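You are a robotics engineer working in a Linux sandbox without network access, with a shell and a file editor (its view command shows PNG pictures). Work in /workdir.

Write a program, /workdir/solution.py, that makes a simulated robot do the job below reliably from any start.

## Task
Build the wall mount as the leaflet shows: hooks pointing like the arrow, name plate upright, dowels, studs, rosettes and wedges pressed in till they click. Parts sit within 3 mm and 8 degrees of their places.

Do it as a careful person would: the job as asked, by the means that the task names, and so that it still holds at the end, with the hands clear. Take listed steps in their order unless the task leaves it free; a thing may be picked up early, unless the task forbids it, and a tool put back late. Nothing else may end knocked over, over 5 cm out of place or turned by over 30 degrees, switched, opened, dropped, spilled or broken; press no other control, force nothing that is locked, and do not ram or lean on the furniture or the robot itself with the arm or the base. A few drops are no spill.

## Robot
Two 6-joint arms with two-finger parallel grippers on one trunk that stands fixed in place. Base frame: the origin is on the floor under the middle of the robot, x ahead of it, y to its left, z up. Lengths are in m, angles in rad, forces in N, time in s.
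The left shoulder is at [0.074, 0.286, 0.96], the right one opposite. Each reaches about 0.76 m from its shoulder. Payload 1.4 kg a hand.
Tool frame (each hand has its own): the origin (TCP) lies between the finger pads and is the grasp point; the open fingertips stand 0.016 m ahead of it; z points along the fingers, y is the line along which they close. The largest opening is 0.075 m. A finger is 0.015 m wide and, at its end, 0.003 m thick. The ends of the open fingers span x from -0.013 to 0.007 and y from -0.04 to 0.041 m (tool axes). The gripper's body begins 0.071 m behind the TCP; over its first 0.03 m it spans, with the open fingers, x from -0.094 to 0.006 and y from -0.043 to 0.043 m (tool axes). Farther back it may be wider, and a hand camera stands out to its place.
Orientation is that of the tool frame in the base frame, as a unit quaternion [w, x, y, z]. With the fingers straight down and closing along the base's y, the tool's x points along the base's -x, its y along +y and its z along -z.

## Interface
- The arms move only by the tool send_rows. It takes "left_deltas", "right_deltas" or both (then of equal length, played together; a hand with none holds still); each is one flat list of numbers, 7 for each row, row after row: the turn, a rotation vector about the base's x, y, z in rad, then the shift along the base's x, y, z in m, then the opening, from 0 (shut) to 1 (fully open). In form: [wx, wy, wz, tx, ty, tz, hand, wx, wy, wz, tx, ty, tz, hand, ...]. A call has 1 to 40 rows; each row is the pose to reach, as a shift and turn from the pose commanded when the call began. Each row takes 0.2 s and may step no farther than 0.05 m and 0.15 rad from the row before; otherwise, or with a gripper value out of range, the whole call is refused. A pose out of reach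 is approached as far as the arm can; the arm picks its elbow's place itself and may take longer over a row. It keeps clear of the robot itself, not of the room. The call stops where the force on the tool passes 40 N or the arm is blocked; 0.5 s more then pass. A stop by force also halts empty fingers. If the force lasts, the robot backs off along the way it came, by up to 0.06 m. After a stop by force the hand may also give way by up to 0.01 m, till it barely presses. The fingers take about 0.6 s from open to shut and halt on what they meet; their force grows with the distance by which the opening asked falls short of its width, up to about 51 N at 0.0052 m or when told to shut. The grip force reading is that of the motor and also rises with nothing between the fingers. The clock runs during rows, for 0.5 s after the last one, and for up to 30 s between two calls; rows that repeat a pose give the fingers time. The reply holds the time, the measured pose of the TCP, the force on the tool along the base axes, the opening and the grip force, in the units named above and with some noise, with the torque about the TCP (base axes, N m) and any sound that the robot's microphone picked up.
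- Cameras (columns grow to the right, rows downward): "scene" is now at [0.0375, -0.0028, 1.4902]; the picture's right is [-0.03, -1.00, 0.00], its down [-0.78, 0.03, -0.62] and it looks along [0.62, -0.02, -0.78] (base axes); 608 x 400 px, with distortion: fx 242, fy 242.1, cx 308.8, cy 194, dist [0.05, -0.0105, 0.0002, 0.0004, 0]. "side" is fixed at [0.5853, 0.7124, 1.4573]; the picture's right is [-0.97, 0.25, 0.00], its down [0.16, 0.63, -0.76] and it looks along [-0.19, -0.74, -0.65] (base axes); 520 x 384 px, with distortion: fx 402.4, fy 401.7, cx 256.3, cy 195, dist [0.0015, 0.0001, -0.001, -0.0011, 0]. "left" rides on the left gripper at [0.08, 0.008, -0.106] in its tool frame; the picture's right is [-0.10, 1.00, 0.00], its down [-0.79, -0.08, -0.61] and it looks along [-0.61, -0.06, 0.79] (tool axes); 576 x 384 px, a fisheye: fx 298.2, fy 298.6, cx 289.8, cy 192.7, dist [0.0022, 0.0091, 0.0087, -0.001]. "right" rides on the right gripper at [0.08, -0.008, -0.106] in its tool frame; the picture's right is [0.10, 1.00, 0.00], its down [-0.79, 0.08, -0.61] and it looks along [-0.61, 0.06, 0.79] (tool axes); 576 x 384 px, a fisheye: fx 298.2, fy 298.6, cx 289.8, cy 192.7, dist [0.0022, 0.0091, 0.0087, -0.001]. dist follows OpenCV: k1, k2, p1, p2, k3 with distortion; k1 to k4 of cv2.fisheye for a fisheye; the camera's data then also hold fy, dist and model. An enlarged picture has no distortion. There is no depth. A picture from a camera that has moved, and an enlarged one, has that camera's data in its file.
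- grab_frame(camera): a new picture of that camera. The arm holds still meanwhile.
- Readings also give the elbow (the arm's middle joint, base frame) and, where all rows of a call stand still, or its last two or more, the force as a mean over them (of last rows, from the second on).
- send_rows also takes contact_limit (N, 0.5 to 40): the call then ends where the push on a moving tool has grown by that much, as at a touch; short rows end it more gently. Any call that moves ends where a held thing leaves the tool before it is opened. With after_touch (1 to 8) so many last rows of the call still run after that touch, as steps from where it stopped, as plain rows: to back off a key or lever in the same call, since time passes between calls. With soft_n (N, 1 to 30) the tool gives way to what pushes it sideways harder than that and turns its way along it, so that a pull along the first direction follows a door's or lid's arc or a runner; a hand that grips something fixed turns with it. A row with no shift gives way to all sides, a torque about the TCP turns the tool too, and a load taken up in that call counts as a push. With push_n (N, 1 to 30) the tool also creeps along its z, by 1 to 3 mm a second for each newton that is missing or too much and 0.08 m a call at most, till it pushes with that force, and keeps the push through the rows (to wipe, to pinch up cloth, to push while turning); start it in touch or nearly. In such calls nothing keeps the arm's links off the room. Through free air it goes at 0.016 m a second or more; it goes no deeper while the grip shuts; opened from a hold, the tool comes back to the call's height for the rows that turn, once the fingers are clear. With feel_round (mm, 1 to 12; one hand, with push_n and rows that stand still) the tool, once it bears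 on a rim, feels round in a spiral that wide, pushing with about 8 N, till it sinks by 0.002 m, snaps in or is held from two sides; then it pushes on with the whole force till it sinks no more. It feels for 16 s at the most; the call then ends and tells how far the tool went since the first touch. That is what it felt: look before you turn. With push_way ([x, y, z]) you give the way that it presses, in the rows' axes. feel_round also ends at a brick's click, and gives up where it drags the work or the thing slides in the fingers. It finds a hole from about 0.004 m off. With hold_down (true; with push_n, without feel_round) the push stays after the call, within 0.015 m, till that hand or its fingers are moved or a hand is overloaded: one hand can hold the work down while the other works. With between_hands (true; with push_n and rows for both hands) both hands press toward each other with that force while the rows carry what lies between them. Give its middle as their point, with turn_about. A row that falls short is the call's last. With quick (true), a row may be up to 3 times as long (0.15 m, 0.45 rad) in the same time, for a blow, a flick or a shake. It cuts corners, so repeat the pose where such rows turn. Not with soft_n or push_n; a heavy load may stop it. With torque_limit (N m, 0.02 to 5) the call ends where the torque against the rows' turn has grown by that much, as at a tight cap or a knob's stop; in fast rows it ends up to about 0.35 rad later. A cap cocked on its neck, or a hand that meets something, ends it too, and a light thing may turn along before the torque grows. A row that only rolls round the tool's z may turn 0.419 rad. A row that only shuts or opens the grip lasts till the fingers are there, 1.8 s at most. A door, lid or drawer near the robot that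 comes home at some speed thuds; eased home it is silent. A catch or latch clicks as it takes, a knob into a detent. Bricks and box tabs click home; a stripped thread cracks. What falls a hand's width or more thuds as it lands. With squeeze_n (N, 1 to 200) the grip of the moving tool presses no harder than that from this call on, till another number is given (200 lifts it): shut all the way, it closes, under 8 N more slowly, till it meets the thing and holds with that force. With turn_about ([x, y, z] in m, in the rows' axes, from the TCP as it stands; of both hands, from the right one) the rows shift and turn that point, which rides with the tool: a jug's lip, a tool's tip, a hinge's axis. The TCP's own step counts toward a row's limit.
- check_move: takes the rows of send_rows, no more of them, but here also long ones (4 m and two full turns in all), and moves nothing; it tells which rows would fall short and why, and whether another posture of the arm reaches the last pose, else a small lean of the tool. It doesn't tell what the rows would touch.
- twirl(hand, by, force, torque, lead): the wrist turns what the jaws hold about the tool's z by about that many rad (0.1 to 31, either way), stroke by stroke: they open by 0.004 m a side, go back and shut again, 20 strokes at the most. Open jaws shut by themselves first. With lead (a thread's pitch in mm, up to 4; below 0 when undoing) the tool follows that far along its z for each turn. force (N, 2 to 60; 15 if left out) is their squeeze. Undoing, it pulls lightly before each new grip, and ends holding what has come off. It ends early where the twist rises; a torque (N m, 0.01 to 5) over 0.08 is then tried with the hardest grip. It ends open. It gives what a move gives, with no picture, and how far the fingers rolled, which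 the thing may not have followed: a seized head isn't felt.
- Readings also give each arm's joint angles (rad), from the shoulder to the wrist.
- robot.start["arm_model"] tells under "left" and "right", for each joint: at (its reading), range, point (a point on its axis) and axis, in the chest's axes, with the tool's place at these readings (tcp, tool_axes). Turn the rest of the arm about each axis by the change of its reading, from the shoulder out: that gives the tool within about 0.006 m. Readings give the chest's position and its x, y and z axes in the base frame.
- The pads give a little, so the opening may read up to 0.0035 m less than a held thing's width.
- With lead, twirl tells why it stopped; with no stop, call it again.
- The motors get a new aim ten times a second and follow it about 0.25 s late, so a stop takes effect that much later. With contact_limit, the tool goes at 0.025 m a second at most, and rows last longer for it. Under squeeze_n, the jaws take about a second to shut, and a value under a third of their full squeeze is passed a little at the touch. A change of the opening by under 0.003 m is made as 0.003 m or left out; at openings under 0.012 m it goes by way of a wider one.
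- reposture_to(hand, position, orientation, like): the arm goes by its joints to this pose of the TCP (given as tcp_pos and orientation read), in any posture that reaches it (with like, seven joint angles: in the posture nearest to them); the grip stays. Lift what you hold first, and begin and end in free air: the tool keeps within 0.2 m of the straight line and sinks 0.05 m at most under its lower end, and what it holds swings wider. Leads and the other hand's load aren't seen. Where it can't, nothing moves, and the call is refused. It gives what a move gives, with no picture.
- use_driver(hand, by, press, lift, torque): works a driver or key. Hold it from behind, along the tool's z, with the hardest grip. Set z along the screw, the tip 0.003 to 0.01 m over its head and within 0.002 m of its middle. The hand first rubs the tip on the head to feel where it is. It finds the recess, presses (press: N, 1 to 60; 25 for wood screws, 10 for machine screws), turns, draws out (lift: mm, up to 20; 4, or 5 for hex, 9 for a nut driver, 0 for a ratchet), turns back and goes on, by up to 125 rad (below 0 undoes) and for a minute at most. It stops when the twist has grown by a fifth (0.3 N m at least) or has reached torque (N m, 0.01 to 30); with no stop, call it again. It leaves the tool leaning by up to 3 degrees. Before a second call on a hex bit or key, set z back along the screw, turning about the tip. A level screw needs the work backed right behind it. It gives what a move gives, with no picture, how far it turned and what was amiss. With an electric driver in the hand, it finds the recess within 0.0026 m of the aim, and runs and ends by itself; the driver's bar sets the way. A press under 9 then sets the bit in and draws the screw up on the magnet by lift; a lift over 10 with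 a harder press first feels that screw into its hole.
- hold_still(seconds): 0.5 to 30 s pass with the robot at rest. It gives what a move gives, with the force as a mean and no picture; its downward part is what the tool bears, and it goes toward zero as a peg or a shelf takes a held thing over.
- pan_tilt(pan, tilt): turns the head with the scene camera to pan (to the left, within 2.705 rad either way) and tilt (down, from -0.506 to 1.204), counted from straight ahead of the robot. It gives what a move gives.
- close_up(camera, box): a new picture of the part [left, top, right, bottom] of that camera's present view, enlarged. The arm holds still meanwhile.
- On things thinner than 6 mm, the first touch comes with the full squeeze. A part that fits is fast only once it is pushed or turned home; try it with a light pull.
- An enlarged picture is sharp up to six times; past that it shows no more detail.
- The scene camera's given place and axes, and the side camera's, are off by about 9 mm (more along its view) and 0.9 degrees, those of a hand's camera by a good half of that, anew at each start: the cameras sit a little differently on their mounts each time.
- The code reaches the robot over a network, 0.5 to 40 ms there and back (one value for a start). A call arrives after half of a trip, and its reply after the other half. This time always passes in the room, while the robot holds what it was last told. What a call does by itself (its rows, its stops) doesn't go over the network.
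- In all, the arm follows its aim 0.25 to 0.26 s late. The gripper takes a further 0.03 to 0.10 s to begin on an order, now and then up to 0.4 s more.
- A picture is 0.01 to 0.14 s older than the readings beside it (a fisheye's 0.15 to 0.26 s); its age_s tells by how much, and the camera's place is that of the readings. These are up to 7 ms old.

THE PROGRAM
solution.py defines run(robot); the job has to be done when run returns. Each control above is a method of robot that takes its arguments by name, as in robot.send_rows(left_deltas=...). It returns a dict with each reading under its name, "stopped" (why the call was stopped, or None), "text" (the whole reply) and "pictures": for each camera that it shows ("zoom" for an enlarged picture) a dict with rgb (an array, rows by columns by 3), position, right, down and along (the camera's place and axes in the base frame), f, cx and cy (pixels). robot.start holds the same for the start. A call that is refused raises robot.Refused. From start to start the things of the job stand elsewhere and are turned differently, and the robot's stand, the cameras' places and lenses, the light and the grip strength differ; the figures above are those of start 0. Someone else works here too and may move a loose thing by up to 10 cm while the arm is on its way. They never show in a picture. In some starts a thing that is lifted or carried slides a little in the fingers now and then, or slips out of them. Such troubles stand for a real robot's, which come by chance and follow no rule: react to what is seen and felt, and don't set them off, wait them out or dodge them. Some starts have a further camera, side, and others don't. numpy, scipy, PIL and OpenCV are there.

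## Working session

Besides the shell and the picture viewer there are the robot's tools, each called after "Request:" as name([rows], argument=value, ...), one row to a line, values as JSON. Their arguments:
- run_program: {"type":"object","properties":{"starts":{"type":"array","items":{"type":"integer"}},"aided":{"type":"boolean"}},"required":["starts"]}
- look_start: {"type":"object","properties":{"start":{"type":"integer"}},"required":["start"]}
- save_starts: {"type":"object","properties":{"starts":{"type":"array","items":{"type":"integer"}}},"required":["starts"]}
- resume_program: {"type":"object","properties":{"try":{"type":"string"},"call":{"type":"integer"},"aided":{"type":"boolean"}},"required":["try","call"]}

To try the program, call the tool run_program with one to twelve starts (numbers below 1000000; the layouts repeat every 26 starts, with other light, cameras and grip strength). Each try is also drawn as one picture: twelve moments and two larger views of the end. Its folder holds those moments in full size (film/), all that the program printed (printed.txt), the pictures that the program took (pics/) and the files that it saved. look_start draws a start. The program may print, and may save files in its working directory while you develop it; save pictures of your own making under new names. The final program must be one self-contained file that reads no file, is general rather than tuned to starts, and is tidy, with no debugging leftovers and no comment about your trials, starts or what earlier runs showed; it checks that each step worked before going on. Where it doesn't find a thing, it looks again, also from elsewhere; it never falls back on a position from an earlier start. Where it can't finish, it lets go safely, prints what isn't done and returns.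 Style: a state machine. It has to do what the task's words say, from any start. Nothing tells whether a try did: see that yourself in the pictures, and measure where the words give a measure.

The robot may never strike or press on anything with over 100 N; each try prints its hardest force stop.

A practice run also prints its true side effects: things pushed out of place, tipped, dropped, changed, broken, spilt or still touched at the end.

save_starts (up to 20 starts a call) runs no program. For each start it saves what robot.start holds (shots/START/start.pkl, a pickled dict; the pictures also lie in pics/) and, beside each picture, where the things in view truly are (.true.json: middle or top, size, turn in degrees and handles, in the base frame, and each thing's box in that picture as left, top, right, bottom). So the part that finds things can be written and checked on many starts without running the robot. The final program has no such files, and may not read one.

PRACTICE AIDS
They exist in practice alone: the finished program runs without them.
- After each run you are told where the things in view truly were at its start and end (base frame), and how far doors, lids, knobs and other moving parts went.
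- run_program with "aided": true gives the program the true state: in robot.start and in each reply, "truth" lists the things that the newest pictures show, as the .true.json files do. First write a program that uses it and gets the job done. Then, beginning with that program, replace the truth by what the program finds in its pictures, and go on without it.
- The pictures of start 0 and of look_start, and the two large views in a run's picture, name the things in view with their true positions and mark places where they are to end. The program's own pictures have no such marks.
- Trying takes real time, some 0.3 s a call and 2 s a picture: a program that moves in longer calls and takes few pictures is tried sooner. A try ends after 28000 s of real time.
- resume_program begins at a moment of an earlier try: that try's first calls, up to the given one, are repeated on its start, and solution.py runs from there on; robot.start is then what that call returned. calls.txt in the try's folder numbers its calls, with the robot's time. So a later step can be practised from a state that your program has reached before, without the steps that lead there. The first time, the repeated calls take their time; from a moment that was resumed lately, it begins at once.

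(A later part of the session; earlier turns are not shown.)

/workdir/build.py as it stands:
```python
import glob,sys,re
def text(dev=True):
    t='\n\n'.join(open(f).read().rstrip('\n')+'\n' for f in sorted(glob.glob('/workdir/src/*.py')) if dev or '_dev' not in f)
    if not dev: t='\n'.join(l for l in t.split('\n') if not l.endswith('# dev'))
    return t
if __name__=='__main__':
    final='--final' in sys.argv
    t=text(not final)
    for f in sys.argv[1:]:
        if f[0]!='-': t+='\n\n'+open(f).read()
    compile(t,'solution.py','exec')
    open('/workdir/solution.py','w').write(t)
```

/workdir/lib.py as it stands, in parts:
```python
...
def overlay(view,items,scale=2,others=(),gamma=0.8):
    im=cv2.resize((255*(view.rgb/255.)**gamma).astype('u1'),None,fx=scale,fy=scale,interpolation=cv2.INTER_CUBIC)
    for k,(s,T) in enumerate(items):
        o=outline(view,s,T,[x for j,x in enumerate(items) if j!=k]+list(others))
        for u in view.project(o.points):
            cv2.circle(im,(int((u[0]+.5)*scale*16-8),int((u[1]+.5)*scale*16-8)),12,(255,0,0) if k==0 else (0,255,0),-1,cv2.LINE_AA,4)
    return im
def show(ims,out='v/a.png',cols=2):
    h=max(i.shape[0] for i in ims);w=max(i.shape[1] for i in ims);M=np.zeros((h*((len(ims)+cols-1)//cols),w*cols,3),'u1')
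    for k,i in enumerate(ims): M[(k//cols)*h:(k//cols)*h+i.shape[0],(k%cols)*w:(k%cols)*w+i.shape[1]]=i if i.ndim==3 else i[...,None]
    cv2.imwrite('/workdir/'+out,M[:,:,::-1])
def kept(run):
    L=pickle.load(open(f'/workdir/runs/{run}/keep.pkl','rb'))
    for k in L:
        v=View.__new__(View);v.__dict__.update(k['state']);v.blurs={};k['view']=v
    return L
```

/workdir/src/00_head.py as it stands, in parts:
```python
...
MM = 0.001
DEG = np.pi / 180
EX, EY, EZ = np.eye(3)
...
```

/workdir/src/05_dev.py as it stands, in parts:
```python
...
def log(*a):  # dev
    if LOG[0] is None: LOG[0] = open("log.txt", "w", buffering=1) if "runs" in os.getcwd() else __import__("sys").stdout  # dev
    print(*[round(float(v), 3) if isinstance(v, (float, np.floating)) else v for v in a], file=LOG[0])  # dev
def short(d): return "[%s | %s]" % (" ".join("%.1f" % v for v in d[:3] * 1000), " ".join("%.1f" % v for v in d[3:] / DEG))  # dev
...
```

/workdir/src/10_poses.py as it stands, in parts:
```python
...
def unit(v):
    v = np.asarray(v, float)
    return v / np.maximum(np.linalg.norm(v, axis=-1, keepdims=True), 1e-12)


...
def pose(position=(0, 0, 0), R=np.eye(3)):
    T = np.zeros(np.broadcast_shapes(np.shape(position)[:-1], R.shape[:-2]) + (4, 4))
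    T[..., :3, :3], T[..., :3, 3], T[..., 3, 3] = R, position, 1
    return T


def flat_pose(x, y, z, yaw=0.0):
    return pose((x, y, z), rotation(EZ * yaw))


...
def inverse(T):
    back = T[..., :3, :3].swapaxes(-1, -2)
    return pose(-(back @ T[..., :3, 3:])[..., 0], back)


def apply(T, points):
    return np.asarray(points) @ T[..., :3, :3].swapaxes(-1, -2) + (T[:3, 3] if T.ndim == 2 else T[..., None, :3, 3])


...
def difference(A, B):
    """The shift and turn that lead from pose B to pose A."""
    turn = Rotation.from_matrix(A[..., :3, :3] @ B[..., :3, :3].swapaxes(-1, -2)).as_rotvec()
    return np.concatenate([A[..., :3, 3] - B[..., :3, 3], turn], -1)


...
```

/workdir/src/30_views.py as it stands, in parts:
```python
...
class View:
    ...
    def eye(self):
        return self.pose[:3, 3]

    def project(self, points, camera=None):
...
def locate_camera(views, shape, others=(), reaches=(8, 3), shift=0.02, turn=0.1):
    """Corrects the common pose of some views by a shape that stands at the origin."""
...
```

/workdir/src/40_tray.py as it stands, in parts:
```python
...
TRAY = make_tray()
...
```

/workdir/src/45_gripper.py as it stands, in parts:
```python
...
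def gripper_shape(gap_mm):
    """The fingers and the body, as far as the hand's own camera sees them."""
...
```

Request:
run_program(starts=[11])

```text
start 11: the program ran to its end; ended at 149 s after 135 calls; force stops 1, the hardest at 47 N; side effects: none; picture: runs/008_start11/film.png
truly, at the start (base frame, m): walnut batten middle [0.518, 0.193, 0.758], turned -90.0 degrees; pine hook middle [0.415, 0.14, 0.786], turned -178.0 degrees; pine hook middle [0.509, 0.286, 0.786], turned 5.0 degrees; walnut batten middle [0.518, -0.297, 0.758], turned -90.0 degrees; pine hook middle [0.603, 0.328, 0.786], turned -70.0 degrees; pine hook middle [0.377, 0.243, 0.786], turned -22.0 degrees; name plate middle [0.36, -0.104, 0.755], turned -154.0 degrees; maple dowel middle [0.34, -0.387, 0.768], turned -166.0 degrees; maple dowel middle [0.378, -0.283, 0.768], turned -44.0 degrees; maple dowel middle [0.634, -0.413, 0.768], turned -27.0 degrees; maple dowel middle [0.642, -0.329, 0.768], turned 5.0 degrees; red wedge middle [0.393, -0.43, 0.769], turned -90.0 degrees; red wedge middle [0.463, -0.43, 0.769], turned -90.0 degrees; red wedge middle [0.533, -0.43, 0.769], turned -90.0 degrees; red wedge middle [0.603, -0.43, 0.769], turned -90.0 degrees; brass stud middle [0.388, 0.183, 0.766], turned 153.0 degrees
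truly, at the end (base frame, m): walnut batten middle [0.518, 0.193, 0.758], turned -90.0 degrees; pine hook middle [0.415, 0.14, 0.786], turned -178.0 degrees; pine hook middle [0.509, 0.286, 0.786], turned 5.0 degrees; walnut batten middle [0.518, -0.297, 0.758], turned -90.0 degrees; pine hook middle [0.603, 0.328, 0.786], turned -70.0 degrees; pine hook middle [0.377, 0.243, 0.786], turned -22.0 degrees; name plate middle [0.36, -0.104, 0.755], turned -154.0 degrees; maple dowel middle [0.34, -0.387, 0.768], turned -166.0 degrees; maple dowel middle [0.378, -0.283, 0.768], turned -44.0 degrees; maple dowel middle [0.634, -0.413, 0.768], turned -27.0 degrees; maple dowel middle [0.642, -0.329, 0.768], turned 5.0 degrees; red wedge middle [0.393, -0.43, 0.769], turned -90.0 degrees; red wedge middle [0.464, -0.43, 0.769], turned -90.0 degrees; red wedge middle [0.533, -0.43, 0.769], turned -90.0 degrees; red wedge middle [0.603, -0.43, 0.769], turned -90.0 degrees; brass stud middle [0.388, 0.183, 0.766], turned 153.0 degrees
```

```bash
cd /workdir && grep -v -E "grab_frame|close_up" $(ls -d runs/*/ | tail -1)log.txt | cut -c1-200
```

```text
  #1 t3 left 13  at [ 198.   469.  1026.8] F [-0.5, -0.9, -1.2] gap 74.9/0
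  #2 t6 right 10  at [ 199.8 -468.9 1026.5] F [-1.2, 0.5, -1.8] gap 74.9/0
tray [ 0.544 -0.044  0.742] -0.542 0.811
  #7 t12 left 18  at [-99.5  99.5 169.2] F [1.4, -2.6, 0.8] gap 74.9/0
  #9 t13 left 2  at [-98.9  99.7 169. ] F [-0.8, 0.6, 0.3] gap 55.0/0
  #11 t15 left 2  at [-99.   99.7 169.1] F [-0.6, 0.1, 0.1] gap 30.0/0
  #13 t16 left 2  at [-99.   99.6 169.1] F [0.7, -0.7, 0.6] gap 74.9/0
mount left [ 2.308  7.34   0.921 -6.932 -3.04  -4.466] 0.756
drift [0.4 -0.0 0.2 | -0.1 -0.0 -0.1]
look left True 726 0.792 [5.1 -1.2 4.2 | 0.1 -4.2 -0.6]
  #15 t19 left 12  at [-80.2 120.5 150.3] F [-0.8, 0.2, 0.4] gap 74.9/0
drift [-0.3 -0.5 -0.3 | 0.1 0.1 -0.1]
look left True 659 0.812 [-0.4 -0.5 1.1 | 0.1 -0.2 2.2]
  #17 t22 left 7  at [-120.3    0.7  160.7] F [-2.6, 3.5, 0.1] gap 74.9/0
drift [-0.1 -0.3 -0.2 | 0.0 -0.0 0.0]
look left True 845 0.812 [0.6 1.6 -3.1 | 0.1 0.2 -0.5]
  #19 t25 left 12  at [-99.7 249.3 150.3] F [1.5, -0.9, -0.5] gap 74.9/0
drift [0.0 0.5 -0.1 | -0.0 -0.0 -0.0]
look left False 559 0.746 [-0.3 -4.3 0.8 | -0.6 0.3 -1.0]
  #21 t27 left 9  at [-50.9 299.5 139.5] F [-0.1, -0.5, -0.3] gap 74.9/0
drift [-0.0 -0.1 0.1 | 0.0 0.0 0.0]
look left False 530 0.796 [-2.4 0.1 1.3 | -1.0 0.2 1.3]
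  #23 t30 left 12  at [-343.4  525.3  277.8] F [0.9, -0.2, 0.3] gap 74.9/0
  #24 t34 right 14  at [-101.1  -99.   170.5] F [-0.6, 0.0, -0.2] gap 74.9/0
  #26 t35 right 2  at [-101.5  -99.3  169.6] F [-0.2, -0.1, 0.2] gap 55.0/0
  #28 t36 right 2  at [-100.7  -99.5  169.6] F [-0.3, -0.2, 0.2] gap 30.0/0
  #30 t37 right 2  at [-100.9  -99.3  169.7] F [1.4, 0.5, 1.2] gap 74.9/0
mount right [ 1.657 -5.786 -3.253 -3.81  -0.292  1.266] 0.724
drift [-0.6 -0.0 0.1 | 0.1 -0.1 -0.0]
look right True 811 0.807 [9.8 9.3 -0.9 | -0.3 -1.9 0.9]
  #32 t41 right 12  at [ -79.6 -119.8  150.4] F [-2.5, -0.9, 0.2] gap 74.9/0
drift [-0.1 -0.1 -0.2 | 0.0 -0.0 -0.0]
look right True 643 0.787 [-1.0 0.2 2.5 | -0.1 -0.1 -0.7]
  #34 t43 right 7  at [-119.8    1.   159.1] F [1.7, -0.2, 0.0] gap 74.9/0
drift [-0.4 -0.1 -0.1 | 0.1 0.0 -0.0]
look right True 811 0.788 [1.1 -3.2 -1.7 | -0.4 0.1 1.2]
  #36 t46 right 12  at [ -99.8 -250.2  148.8] F [2.3, 0.0, -0.2] gap 74.9/0
drift [-0.3 0.1 0.5 | 0.1 0.0 0.1]
look right False 592 0.786 [1.5 1.8 0.7 | 0.3 0.1 0.6]
  #38 t49 right 9  at [ -51.2 -299.8  139.4] F [-0.7, 0.4, -0.8] gap 74.9/0
drift [-0.5 -0.0 -0.0 | -0.0 -0.0 -0.1]
look right False 596 0.847 [-1.3 -0.0 -0.3 | 0.9 0.2 -1.5]
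  #40 t52 right 10  at [-338.8 -413.2  277. ] F [0.3, -0.7, 1.5] gap 74.9/0
  #41 t55 left 11  at [-189.7  227.2  117.1] F [1.4, -1.3, 0.4] gap 74.9/0
  #42 t56 left 2  at [-190.6  227.6   76.2] F [-0.2, -0.6, 2.2] gap 74.9/0
drift [-0.0 -0.5 0.4 | -0.1 0.0 -0.1]
look left False 1250 0.554 [-1.2 0.8 6.4 | 0.1 0.3 -0.2]
  #45 t58 left 6  at [-175.6  203.   116.1] F [-0.1, 1.1, -0.7] gap 74.9/0
  #46 t58 left 2  at [-176.   203.5   77. ] F [0.4, -0.9, 0.2] gap 74.9/0
drift [0.4 0.1 -0.1 | -0.1 0.0 -0.1]
look left False 724 0.614 [0.9 1.0 -2.3 | 0.4 0.2 0.3]
  #49 t62 left 14  at [-155.8  217.2  116.7] F [2.1, -1.2, -0.5] gap 74.9/0
  #50 t63 left 2  at [-155.9  217.5   76.5] F [-0.2, -0.2, 1.0] gap 74.9/0
drift [-0.2 -0.3 0.3 | -0.0 0.1 -0.0]
look left False 988 0.589 [-0.2 -0.6 4.3 | -0.5 0.0 0.2]
  #53 t65 left 6  at [-163.2  191.   116.6] F [0.7, 0.5, 0.1] gap 74.9/0
  #54 t66 left 2  at [-164.4  190.8   76.9] F [-0.7, 0.0, 1.1] gap 74.9/0
drift [0.2 -0.1 0.2 | 0.0 0.0 -0.1]
look left False 1300 0.524 [1.5 1.2 0.5 | 0.2 0.1 0.1]
  #57 t69 left 11  at [-182.6  329.9  116.3] F [-0.9, 0.4, 1.1] gap 74.9/0
  #58 t70 left 2  at [-182.6  330.    77. ] F [-0.1, -0.4, 0.8] gap 74.9/0
drift [-0.4 -0.2 0.4 | 0.1 0.0 -0.1]
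look left False 1289 0.464 [-0.1 -0.8 3.6 | -0.9 0.1 0.3]
look left True 1321 0.46 [-0.1 -0.8 3.6 | -0.9 0.1 0.3]
  #60 t73 left 10  at [-201.8  292.9  116.4] F [1.2, 0.4, 0.0] gap 74.9/0
  #61 t74 left 2  at [-202.   293.8   77.1] F [0.0, 0.4, 0.6] gap 74.9/0
drift [0.1 -0.5 0.1 | -0.0 0.0 0.0]
look left False 1397 0.566 [0.7 0.5 0.0 | -0.3 0.1 0.2]
  #64 t76 left 10  at [-180.   259.   116.1] F [-1.4, 1.0, -0.4] gap 74.9/0
  #65 t77 left 2  at [-179.8  259.    77. ] F [0.3, -0.7, 1.3] gap 74.9/0
drift [0.1 0.5 0.0 | -0.1 0.0 0.0]
look left False 576 0.544 [-0.6 0.8 1.1 | 0.2 0.3 0.2]
  #68 t81 left 13  at [-226.3  131.9  115.6] F [-1.4, 0.1, -0.3] gap 74.9/0
  #69 t82 left 2  at [-226.4  131.5   76.8] F [0.4, 0.3, 1.6] gap 74.9/0
drift [-0.3 -0.4 -0.0 | 0.0 0.0 -0.0]
look left False 969 0.552 [0.6 1.6 0.9 | 0.2 -0.0 0.2]
  #72 t84 left 7  at [-228.    97.3  116.7] F [-0.7, 0.8, -0.5] gap 74.9/0
  #73 t85 left 2  at [-227.9   96.7   90.3] F [-0.5, 0.4, 0.2] gap 74.9/0
drift [0.1 -0.1 0.3 | -0.0 -0.1 -0.1]
look left False 1263 0.639 [1.4 1.0 -3.0 | 0.4 -0.3 -0.1]
  #76 t88 left 15  at [-340.8  530.5  280.3] F [-1.8, -0.7, -1.6] gap 74.9/0
  #77 t92 right 13  at [-216.3  -52.8  112.8] F [0.9, 0.4, 0.1] gap 74.9/0
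  #78 t92 right 2  at [-216.3  -51.5   73.9] F [-0.1, 0.4, 1.4] gap 74.9/0
drift [-0.5 -0.3 -0.1 | 0.0 0.1 0.0]
look right False 1132 0.589 [-0.5 -0.6 1.9 | -0.5 0.3 -0.1]
  #81 t94 right 6  at [-207.   -76.1  112.7] F [0.9, -0.2, -0.8] gap 74.9/0
  #82 t96 right 2  at [-207.3  -76.7   74. ] F [0.3, -0.6, 0.9] gap 74.9/0
drift [-0.2 -0.5 -0.3 | 0.0 0.1 -0.0]
look right False 927 0.56 [1.0 -0.9 1.3 | -0.1 0.4 -0.1]
  #85 t98 right 8  at [-195.3 -217.5  113.3] F [-0.7, 0.3, -1.7] gap 74.9/0
  #86 t99 right 2  at [-196.1 -217.4   73.1] F [-0.3, -1.1, 1.1] gap 74.9/0
drift [-0.7 0.0 0.1 | 0.1 -0.1 -0.1]
look right False 1005 0.643 [1.1 -0.6 2.0 | 0.2 0.0 -0.0]
  #89 t101 right 8  at [-193.8 -250.5  112.3] F [-0.5, 0.5, -0.7] gap 74.9/0
  #90 t102 right 2  at [-194.5 -250.7   72.9] F [-0.1, -0.2, 1.4] gap 74.9/0
drift [-0.4 -0.4 -0.0 | 0.0 -0.1 -0.1]
look right False 1096 0.636 [0.1 -0.8 1.9 | 0.7 -0.1 0.0]
  #93 t105 right 12  at [-169.6 -347.9  112. ] F [1.0, 0.0, -0.7] gap 74.9/0
  #94 t106 right 2  at [-169.6 -348.1   73.3] F [0.2, 0.3, 0.5] gap 74.9/0
drift [-0.5 0.0 -0.3 | 0.1 -0.1 -0.0]
look right False 552 0.668 [0.2 -0.9 0.2 | 0.4 -0.0 -0.0]
  #97 t109 right 8  at [-183.1 -377.6  112.4] F [0.4, 0.4, -0.5] gap 74.9/0
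  #98 t110 right 2  at [-183.5 -377.8   72.8] F [-0.8, 1.7, 1.2] gap 74.9/0
drift [-0.4 -0.5 0.1 | 0.1 -0.0 -0.1]
look right False 1348 0.509 [0.3 -0.7 -1.5 | 0.4 -0.4 -0.1]
unreach wedge 80 [-0.685  0.713  1.583  1.267  0.929 -2.205]
  #101 t112 right 4  at [ -75.5 -376.5  118.4] F [-2.4, 0.8, -0.5] gap 74.9/0
  #102 t113 right 2  at [ -75.8 -377.3  118.1] F [-0.9, 0.9, 0.1] gap 34.8/0
  #103 t114 right 5  at [ -75.4 -377.4   69.3] F [0.6, 0.4, 0.4] gap 34.8/0
drift [-0.3 0.1 0.3 | 0.0 -0.0 -0.0]
look right False 531 0.778 [-0.0 -0.3 0.1 | 0.2 -0.3 0.1]
  #105 t116 right 3  at [ -75.1 -377.7   39.3] F [-0.7, 0.0, 0.6] gap 34.8/0
drift [-0.5 -0.0 0.4 | 0.1 -0.1 -0.0]
look right False 485 0.754 [0.3 -0.4 0.1 | 0.2 -0.3 0.0]
  #107 t117 right 2  at [ -75.6 -378.2   39. ] F [-0.6, 0.2, 0.7] gap 16.8/55
drift [-0.2 -0.1 -0.1 | 0.1 -0.1 -0.0]
look right False 497 0.757 [0.6 0.2 -1.8 | 0.2 -0.3 0.0]
  #110 t119 right 5  at [ -75.3 -378.    77.1] F [0.2, 0.1, -0.4] gap 16.8/55
drift [-0.3 -0.3 -0.2 | 0.1 -0.1 -0.1]
look right False 573 0.767 [0.5 -0.0 -2.4 | 0.2 -0.3 0.1]
  #113 t122 right 9  at [ -75.1 -377.9  157.2] F [0.1, 0.1, -0.4] gap 16.8/55
  #114 t124 right 9  at [-169.9  -99.3  199.1] F [0.9, -0.3, -0.3] gap 16.8/55
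  #115 t128 left 21  at [-218.1    0.1  209.7] F [7.6, 21.2, 3.4] gap 73.2/0
  #119 t132 right 12  at [-169.6  -99.3  199.3] F [-1.6, -0.7, 0.2] gap 16.8/55
  #120 t132 left 2  at [-244.1  -47.6  220.9] F [0.4, -0.5, 0.0] gap 74.9/0
  #124 t135 right 10  at [-139.8  -92.6  201.9] F [14.0, -0.1, -1.2] gap 16.8/55
  #125 t136 left 2  at [-255.1  -35.   220.3] F [-15.4, -7.9, 1.5] gap 73.4/0
  #129 t138 left 21  at [-232.8  -11.8  228.8] F [0.9, 0.7, 0.6] gap 72.0/0 stops so far: 1, the hardest at 47 N stopped in row 4 (left hand): the force on the tool passed its limit at 47 N (the readi
  #130 t141 right 14  at [ -31.3 -344.1  150.7] F [1.6, 0.5, 1.0] gap 16.8/55 stops so far: 1, the hardest at 47 N
  #131 t144 right 11  at [ -75.  -378.4   57.2] F [-0.5, 0.7, 0.3] gap 16.8/55 stops so far: 1, the hardest at 47 N
drift [-0.2 0.0 0.0 | -0.1 -0.1 -0.0]
look right False 508 0.785 [1.1 0.6 0.5 | -0.3 -0.4 0.1]
  #133 t146 right 3 {'contact_limit': 8} at [ -74.4 -378.5   38.5] F [-0.5, 0.5, 2.2] gap 16.8/56 stops so far: 1, the hardest at 47 N stopped in row 3 (right hand): the force on the tool changed by a
  #134 t147 right 2  at [ -74.4 -378.4   38.4] F [-0.5, 0.0, 1.7] gap 34.8/0 stops so far: 1, the hardest at 47 N
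  #135 t149 right 8  at [ -75.6 -378.1  116.1] F [-1.1, -0.2, -1.2] gap 34.8/0 stops so far: 1, the hardest at 47 N
```

```bash
cd /workdir
cat > /tmp/a.py <<'E'
from lib import *
K=kept('008_start11')
print([(i,k['tag'],k['rgb'].shape[:2]) for i,k in enumerate(K) if k['tag'][-1]!='w'])
ims=[cv2.resize((255*(k['rgb']/255.)**.8).astype('u1'),None,fx=.66,fy=.66,interpolation=cv2.INTER_AREA) for k in K if k['tag'] in('stud','hook','rosette','plate','dowel','wedge','grip','pocket')]
show(ims,cols=4)
E
./py /tmp/a.py
```

```text
[(1, 'stud', (576, 576)), (3, 'stud', (576, 576)), (5, 'hook', (576, 576)), (7, 'hook', (576, 576)), (9, 'hook', (576, 576)), (11, 'hook', (576, 576)), (13, 'rosette', (576, 576)), (15, 'rosette', (576, 576)), (17, 'plate', (576, 576)), (19, 'plate', (576, 576)), (21, 'dowel', (576, 576)), (23, 'dowel', (576, 576)), (25, 'wedge', (576, 576)), (27, 'wedge', (576, 576)), (28, 'pre', (384, 576)), (29, 'grip', (576, 576)), (30, 'pocket', (576, 576)), (31, 'hand', (576, 576)), (32, 'held', (576, 576)), (33, 'hand', (576, 576)), (34, 'held', (576, 576)), (35, 'hand', (576, 576)), (36, 'held', (576, 576))]
```

View /workdir/v/a.png

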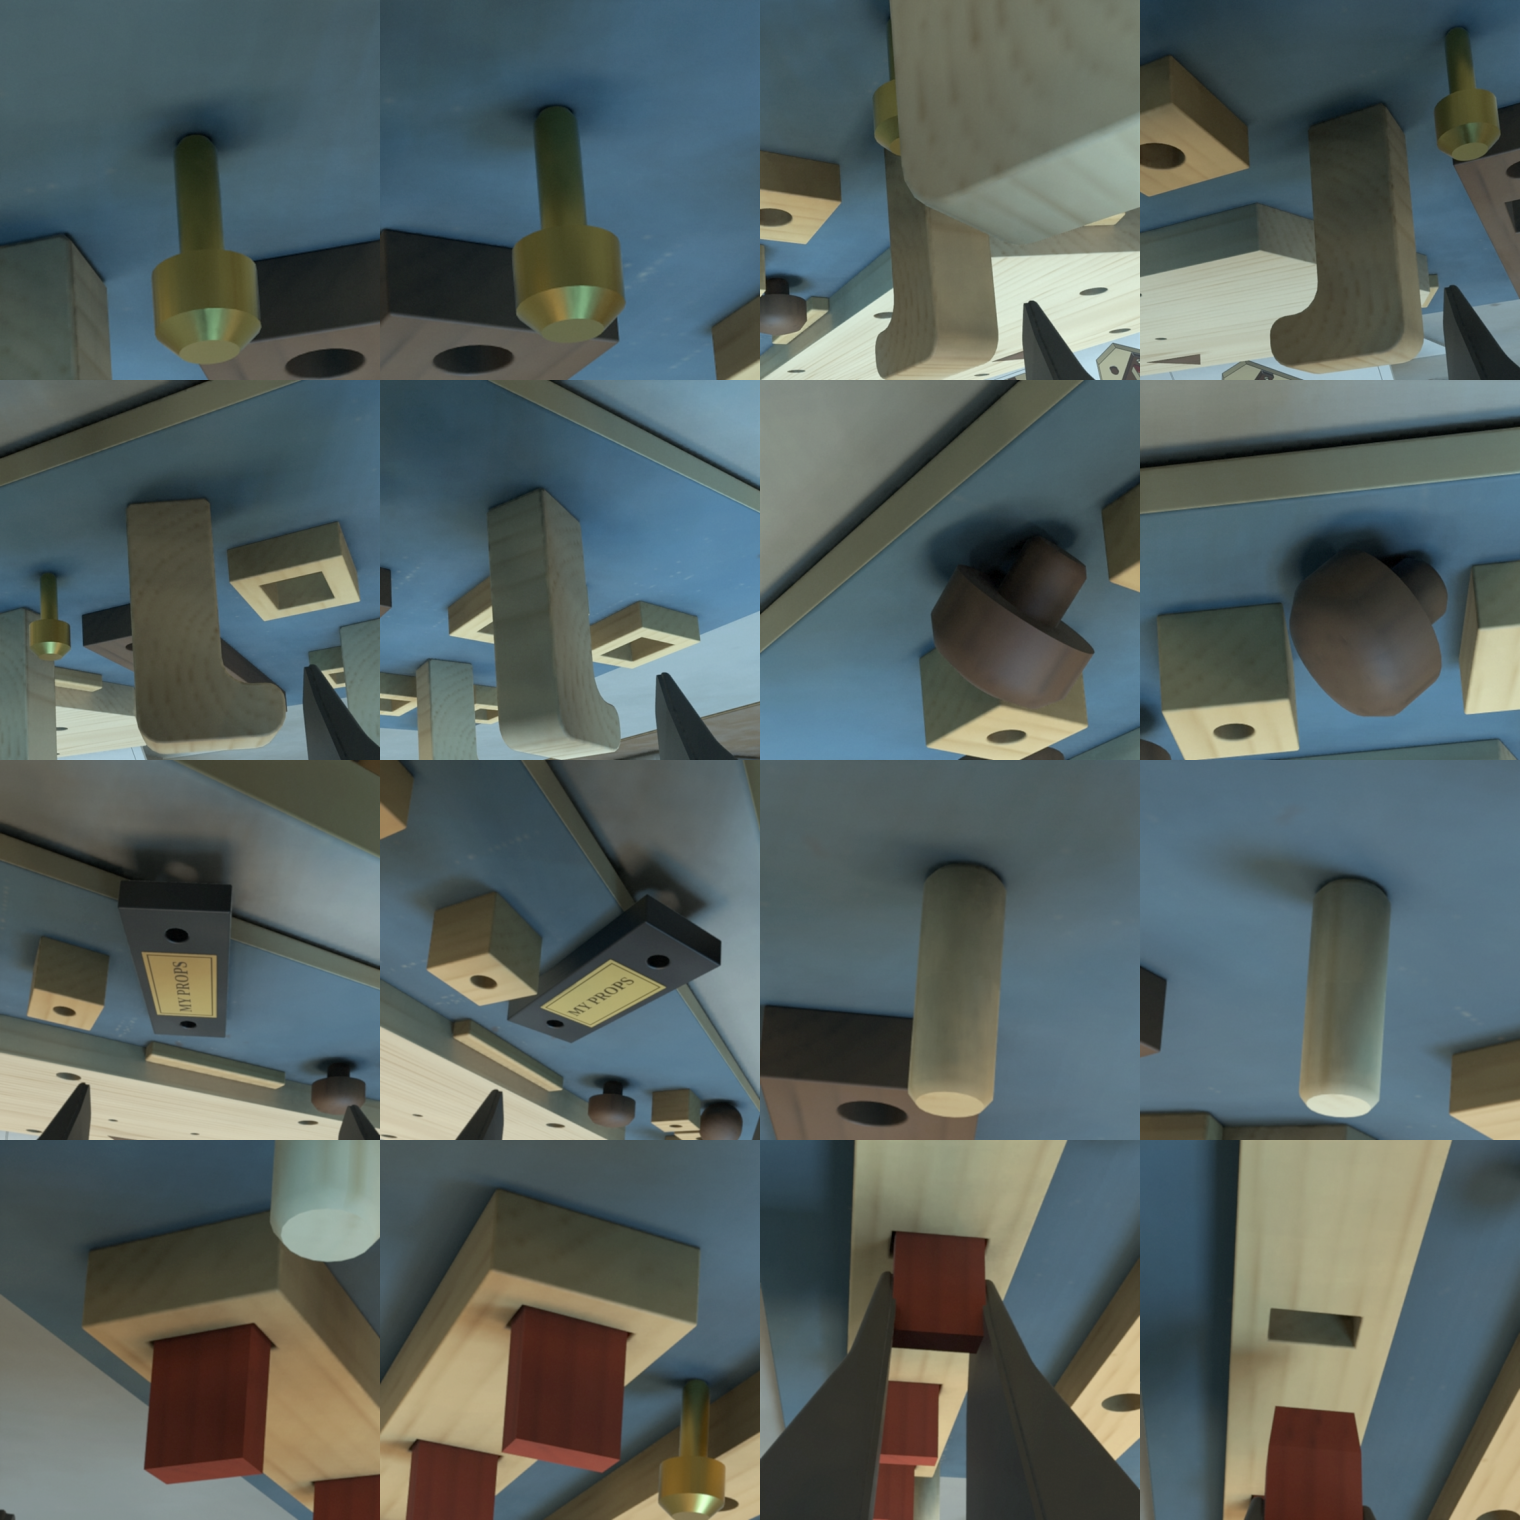

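```bash
cd /workdir && cat > /tmp/a.py <<'E'
from lib import *
K=kept('008_start11')
ims=[(255*(k['rgb']/255.)**.6).astype('u1') for k in K if k['tag'] in('hand','held')]
show([ims[i] for i in(0,2,4,1,3,5)],cols=3)
E
./py /tmp/a.py
```

```text
(no output)
```

View /workdir/v/a.png

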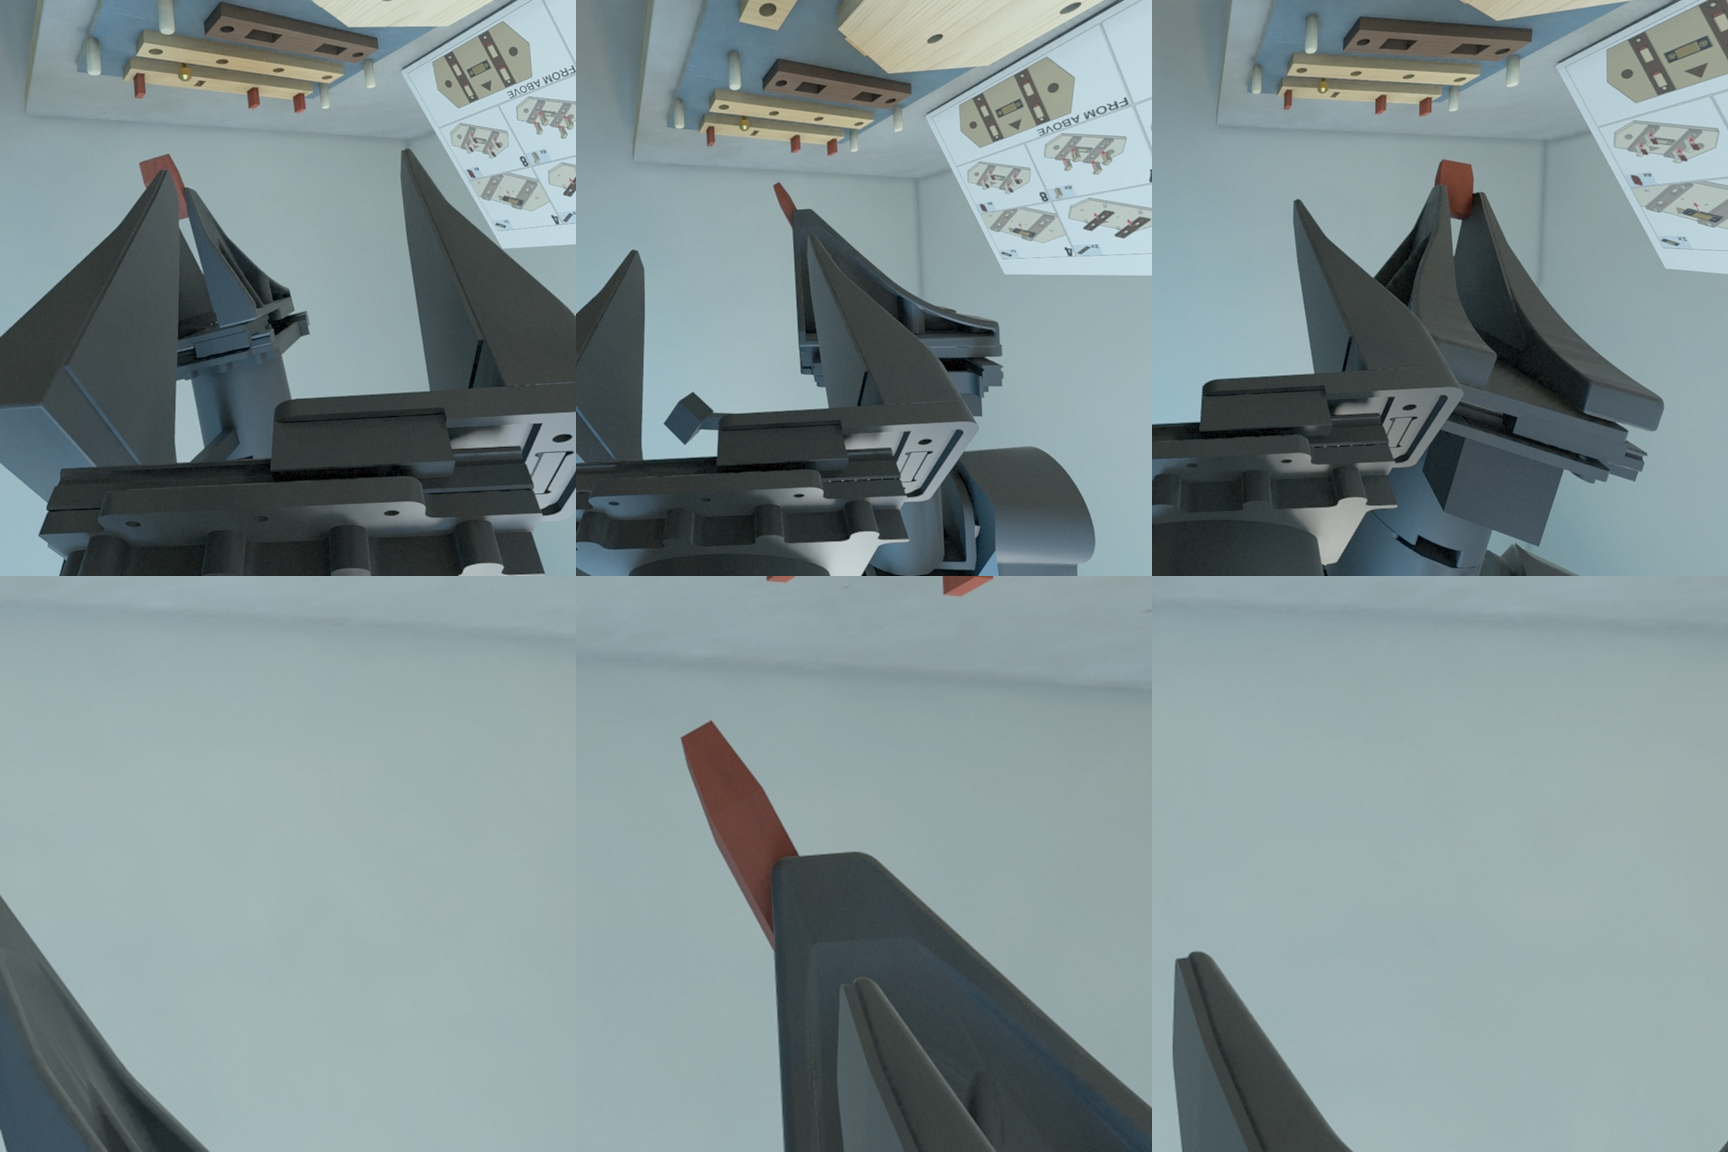

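```bash
cd /workdir && cat > exp/rect.py <<'E'
from lib import *
def rect(v,O,U,V,ur,vr,k=10,g=5):
    u,w=np.meshgrid(np.arange(ur[0],ur[1],1/k),np.arange(vr[1],vr[0],-1/k))
    P=np.array(O)+u[...,None]*MM*np.array(U)+w[...,None]*MM*np.array(V);px=v.project(P).astype('f4')
    im=cv2.remap((255*(v.rgb/255.)**.6).astype('u1'),px,None,cv2.INTER_CUBIC)
    for a in range(int(np.ceil(ur[0]/g))*g,ur[1],g):
        for b in range(int(np.ceil(vr[0]/g))*g,vr[1],g):
            cv2.drawMarker(im,(int((a-ur[0])*k),int((vr[1]-b)*k)),(255,0,0) if a==0 or b==0 else (255,255,255),cv2.MARKER_CROSS,7 if a%10==0 and b%10==0 else 3)
    return im
if __name__=='__main__':
  K=kept('008_start11');ims=[]
  def side(i,P,ur,vr,k):
    v=K[i]['view'];d=unit((np.array(P)-v.eye)*(1,1,0));return rect(v,P,np.cross(d,EZ),EZ,ur,vr,k)
  ims.append(side(1,(-.15,.235,0),(-15,15),(-5,40),15));ims.append(side(21,(-.16,-.231,0),(-15,15),(-5,40),15))
  T=flat_pose(-.161,.295,0,-22*DEG);v=K[9]['view'];s=np.sign((v.eye-T[:3,3])@T[:3,1]);print(T[:3,0])
  T=flat_pose(-.161,.295,0,68*DEG);s=np.sign((v.eye-T[:3,3])@T[:3,1])
  ims.append(rect(v,apply(T,(0,s*.0095,0)),T[:3,0],EZ,(-28,28),(-5,78),8))
  k=K[34];T=k['tool'];v=k['view'];s=np.sign((v.eye-T[:3,3])@T[:3,1]);ims.append(rect(v,apply(T,(0,s*.009,0)),T[:3,0],-T[:3,2],(-25,30),(-45,30),8))
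  show(ims,cols=4)
E
./py exp/rect.py
```

```text
[ 0.9272 -0.3746  0.    ]
```

View /workdir/v/a.png

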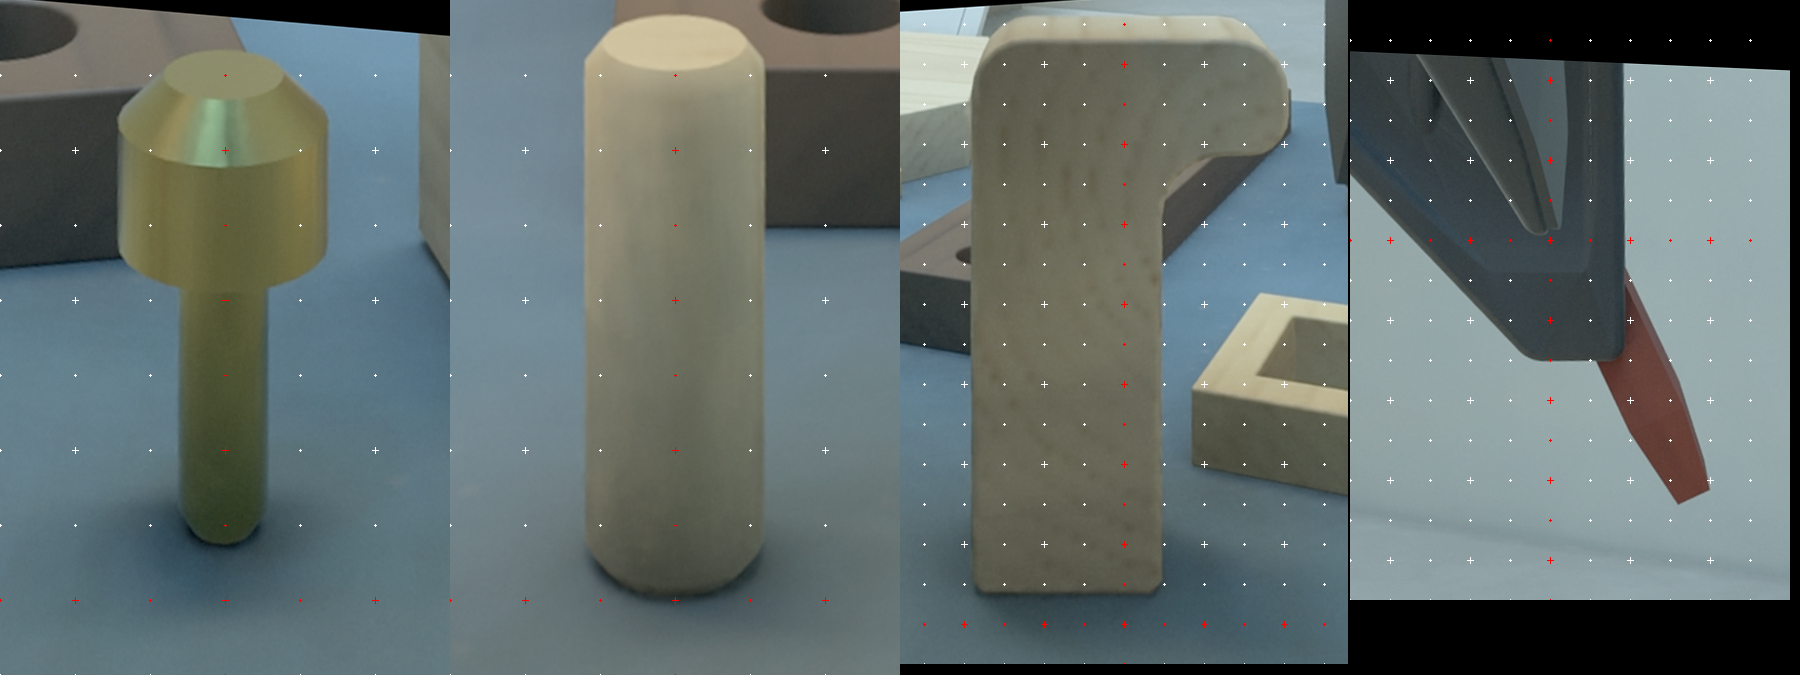

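```bash
cd /workdir && cat > /tmp/a.py <<'E'
from lib import *
K=kept('008_start11')
for i in(1,9,21): print(short(difference(K[i]['view'].told,K[i-1]['view'].told)),K[i]['view'].focal,K[i]['view'].middle)
show([overlay(K[i]['view'],[(TRAY,np.eye(4))],1.6) for i in(0,20)])
E
./py /tmp/a.py
```

```text
[-0.1 0.0 0.0 | 0.0 0.0 0.0] [2096.3 2096.3] [255.4 993. ]
[-0.1 0.0 0.0 | 0.0 0.0 0.0] [935.6 935.6] [271.8 542.3]
[-0.1 0.0 0.0 | -0.0 0.0 -0.0] [1921.4 1921.4] [380. 898.]
```

View /workdir/v/a.png

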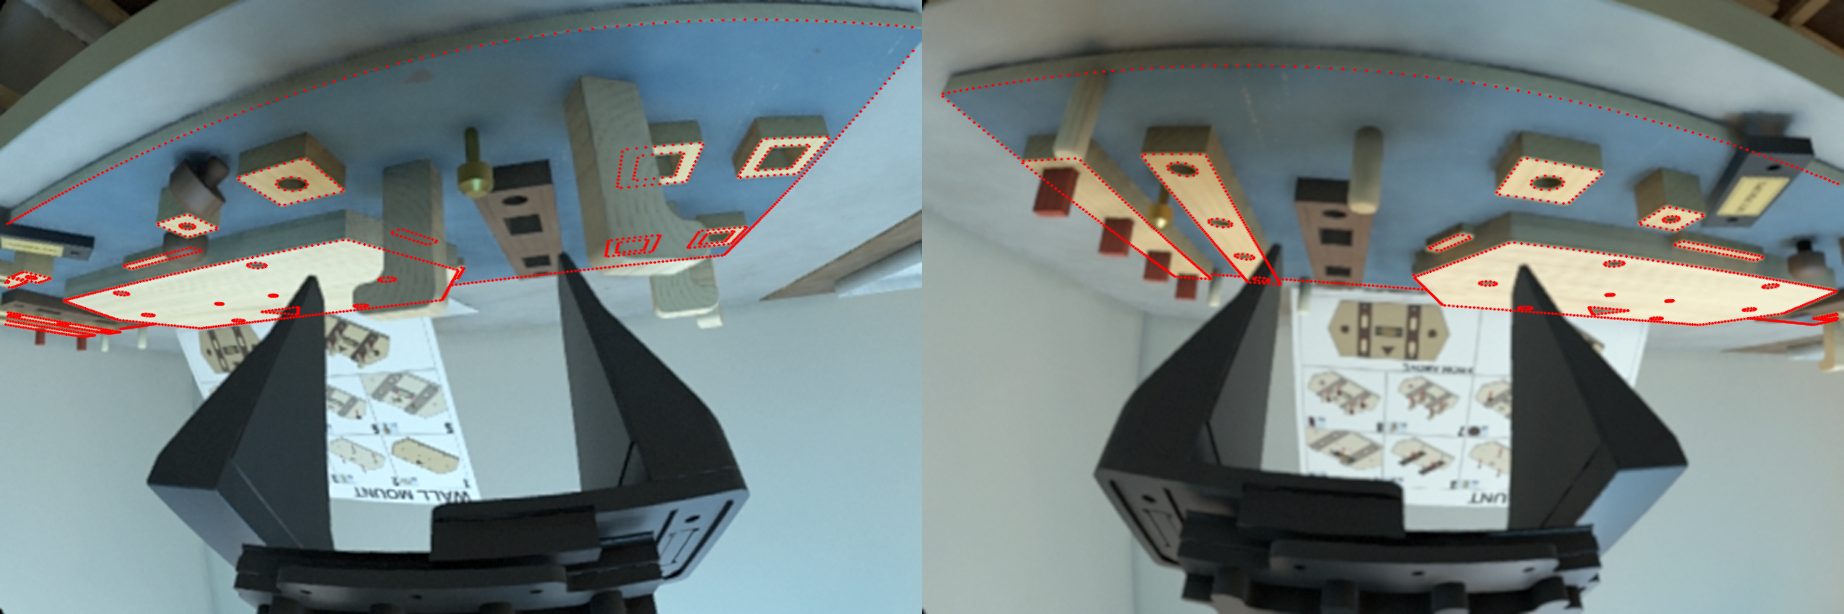

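```bash
cd /workdir && cat > /tmp/a.py <<'E'
from lib import *
from rect import rect
K=kept('008_start11');ims=[]
def side(i,P,ur,vr,k):
    v=K[i]['view'];d=unit((np.array(P)-v.eye)*(1,1,0));return rect(v,P,np.cross(d,EZ),EZ,ur,vr,k)
for i in(0,1,2,3): ims.append(side(i,(-.15,.235,0),(-15,15),(-5,40),7))
for i in(20,21,22,23): ims.append(side(i,(-.16,-.231,0),(-15,15),(-5,40),7))
show(ims,cols=8)
for i in(0,2,20,22):
    v=K[i]['view'];T=v.pose;I,w=locate_camera([v],TRAY,[(gripper_shape(75),v.pose@inverse(np.array([[-0.0972,-0.7872,-0.609,0.0794],[0.9953,-0.0771,-0.0593,0.0078],[-0.0003,-0.6119,0.791,-0.1067],[0,0,0,1]])))],(8,4,2.5));print(short(difference(v.pose,T)),w.mean(),short(np.sqrt(np.diag(np.linalg.inv(I)))*10))
E
./py /tmp/a.py
```

```text
[0.0 0.0 0.0 | 0.0 0.0 -0.0] 0.5542886009966252 [1.4 2.1 1.6 | 0.1 0.4 0.4]
[-0.0 0.0 -0.0 | -0.0 -0.0 -0.0] 0.6212423586719877 [1.7 2.2 1.8 | 0.3 0.3 0.5]
[0.0 -0.0 0.0 | 0.0 0.0 0.0] 0.6345633270607434 [1.5 2.3 1.7 | 0.2 0.4 0.4]
[0.0 -0.0 0.0 | 0.0 0.0 0.0] 0.6372984562874936 [1.8 1.3 1.8 | 0.2 0.4 0.3]
```

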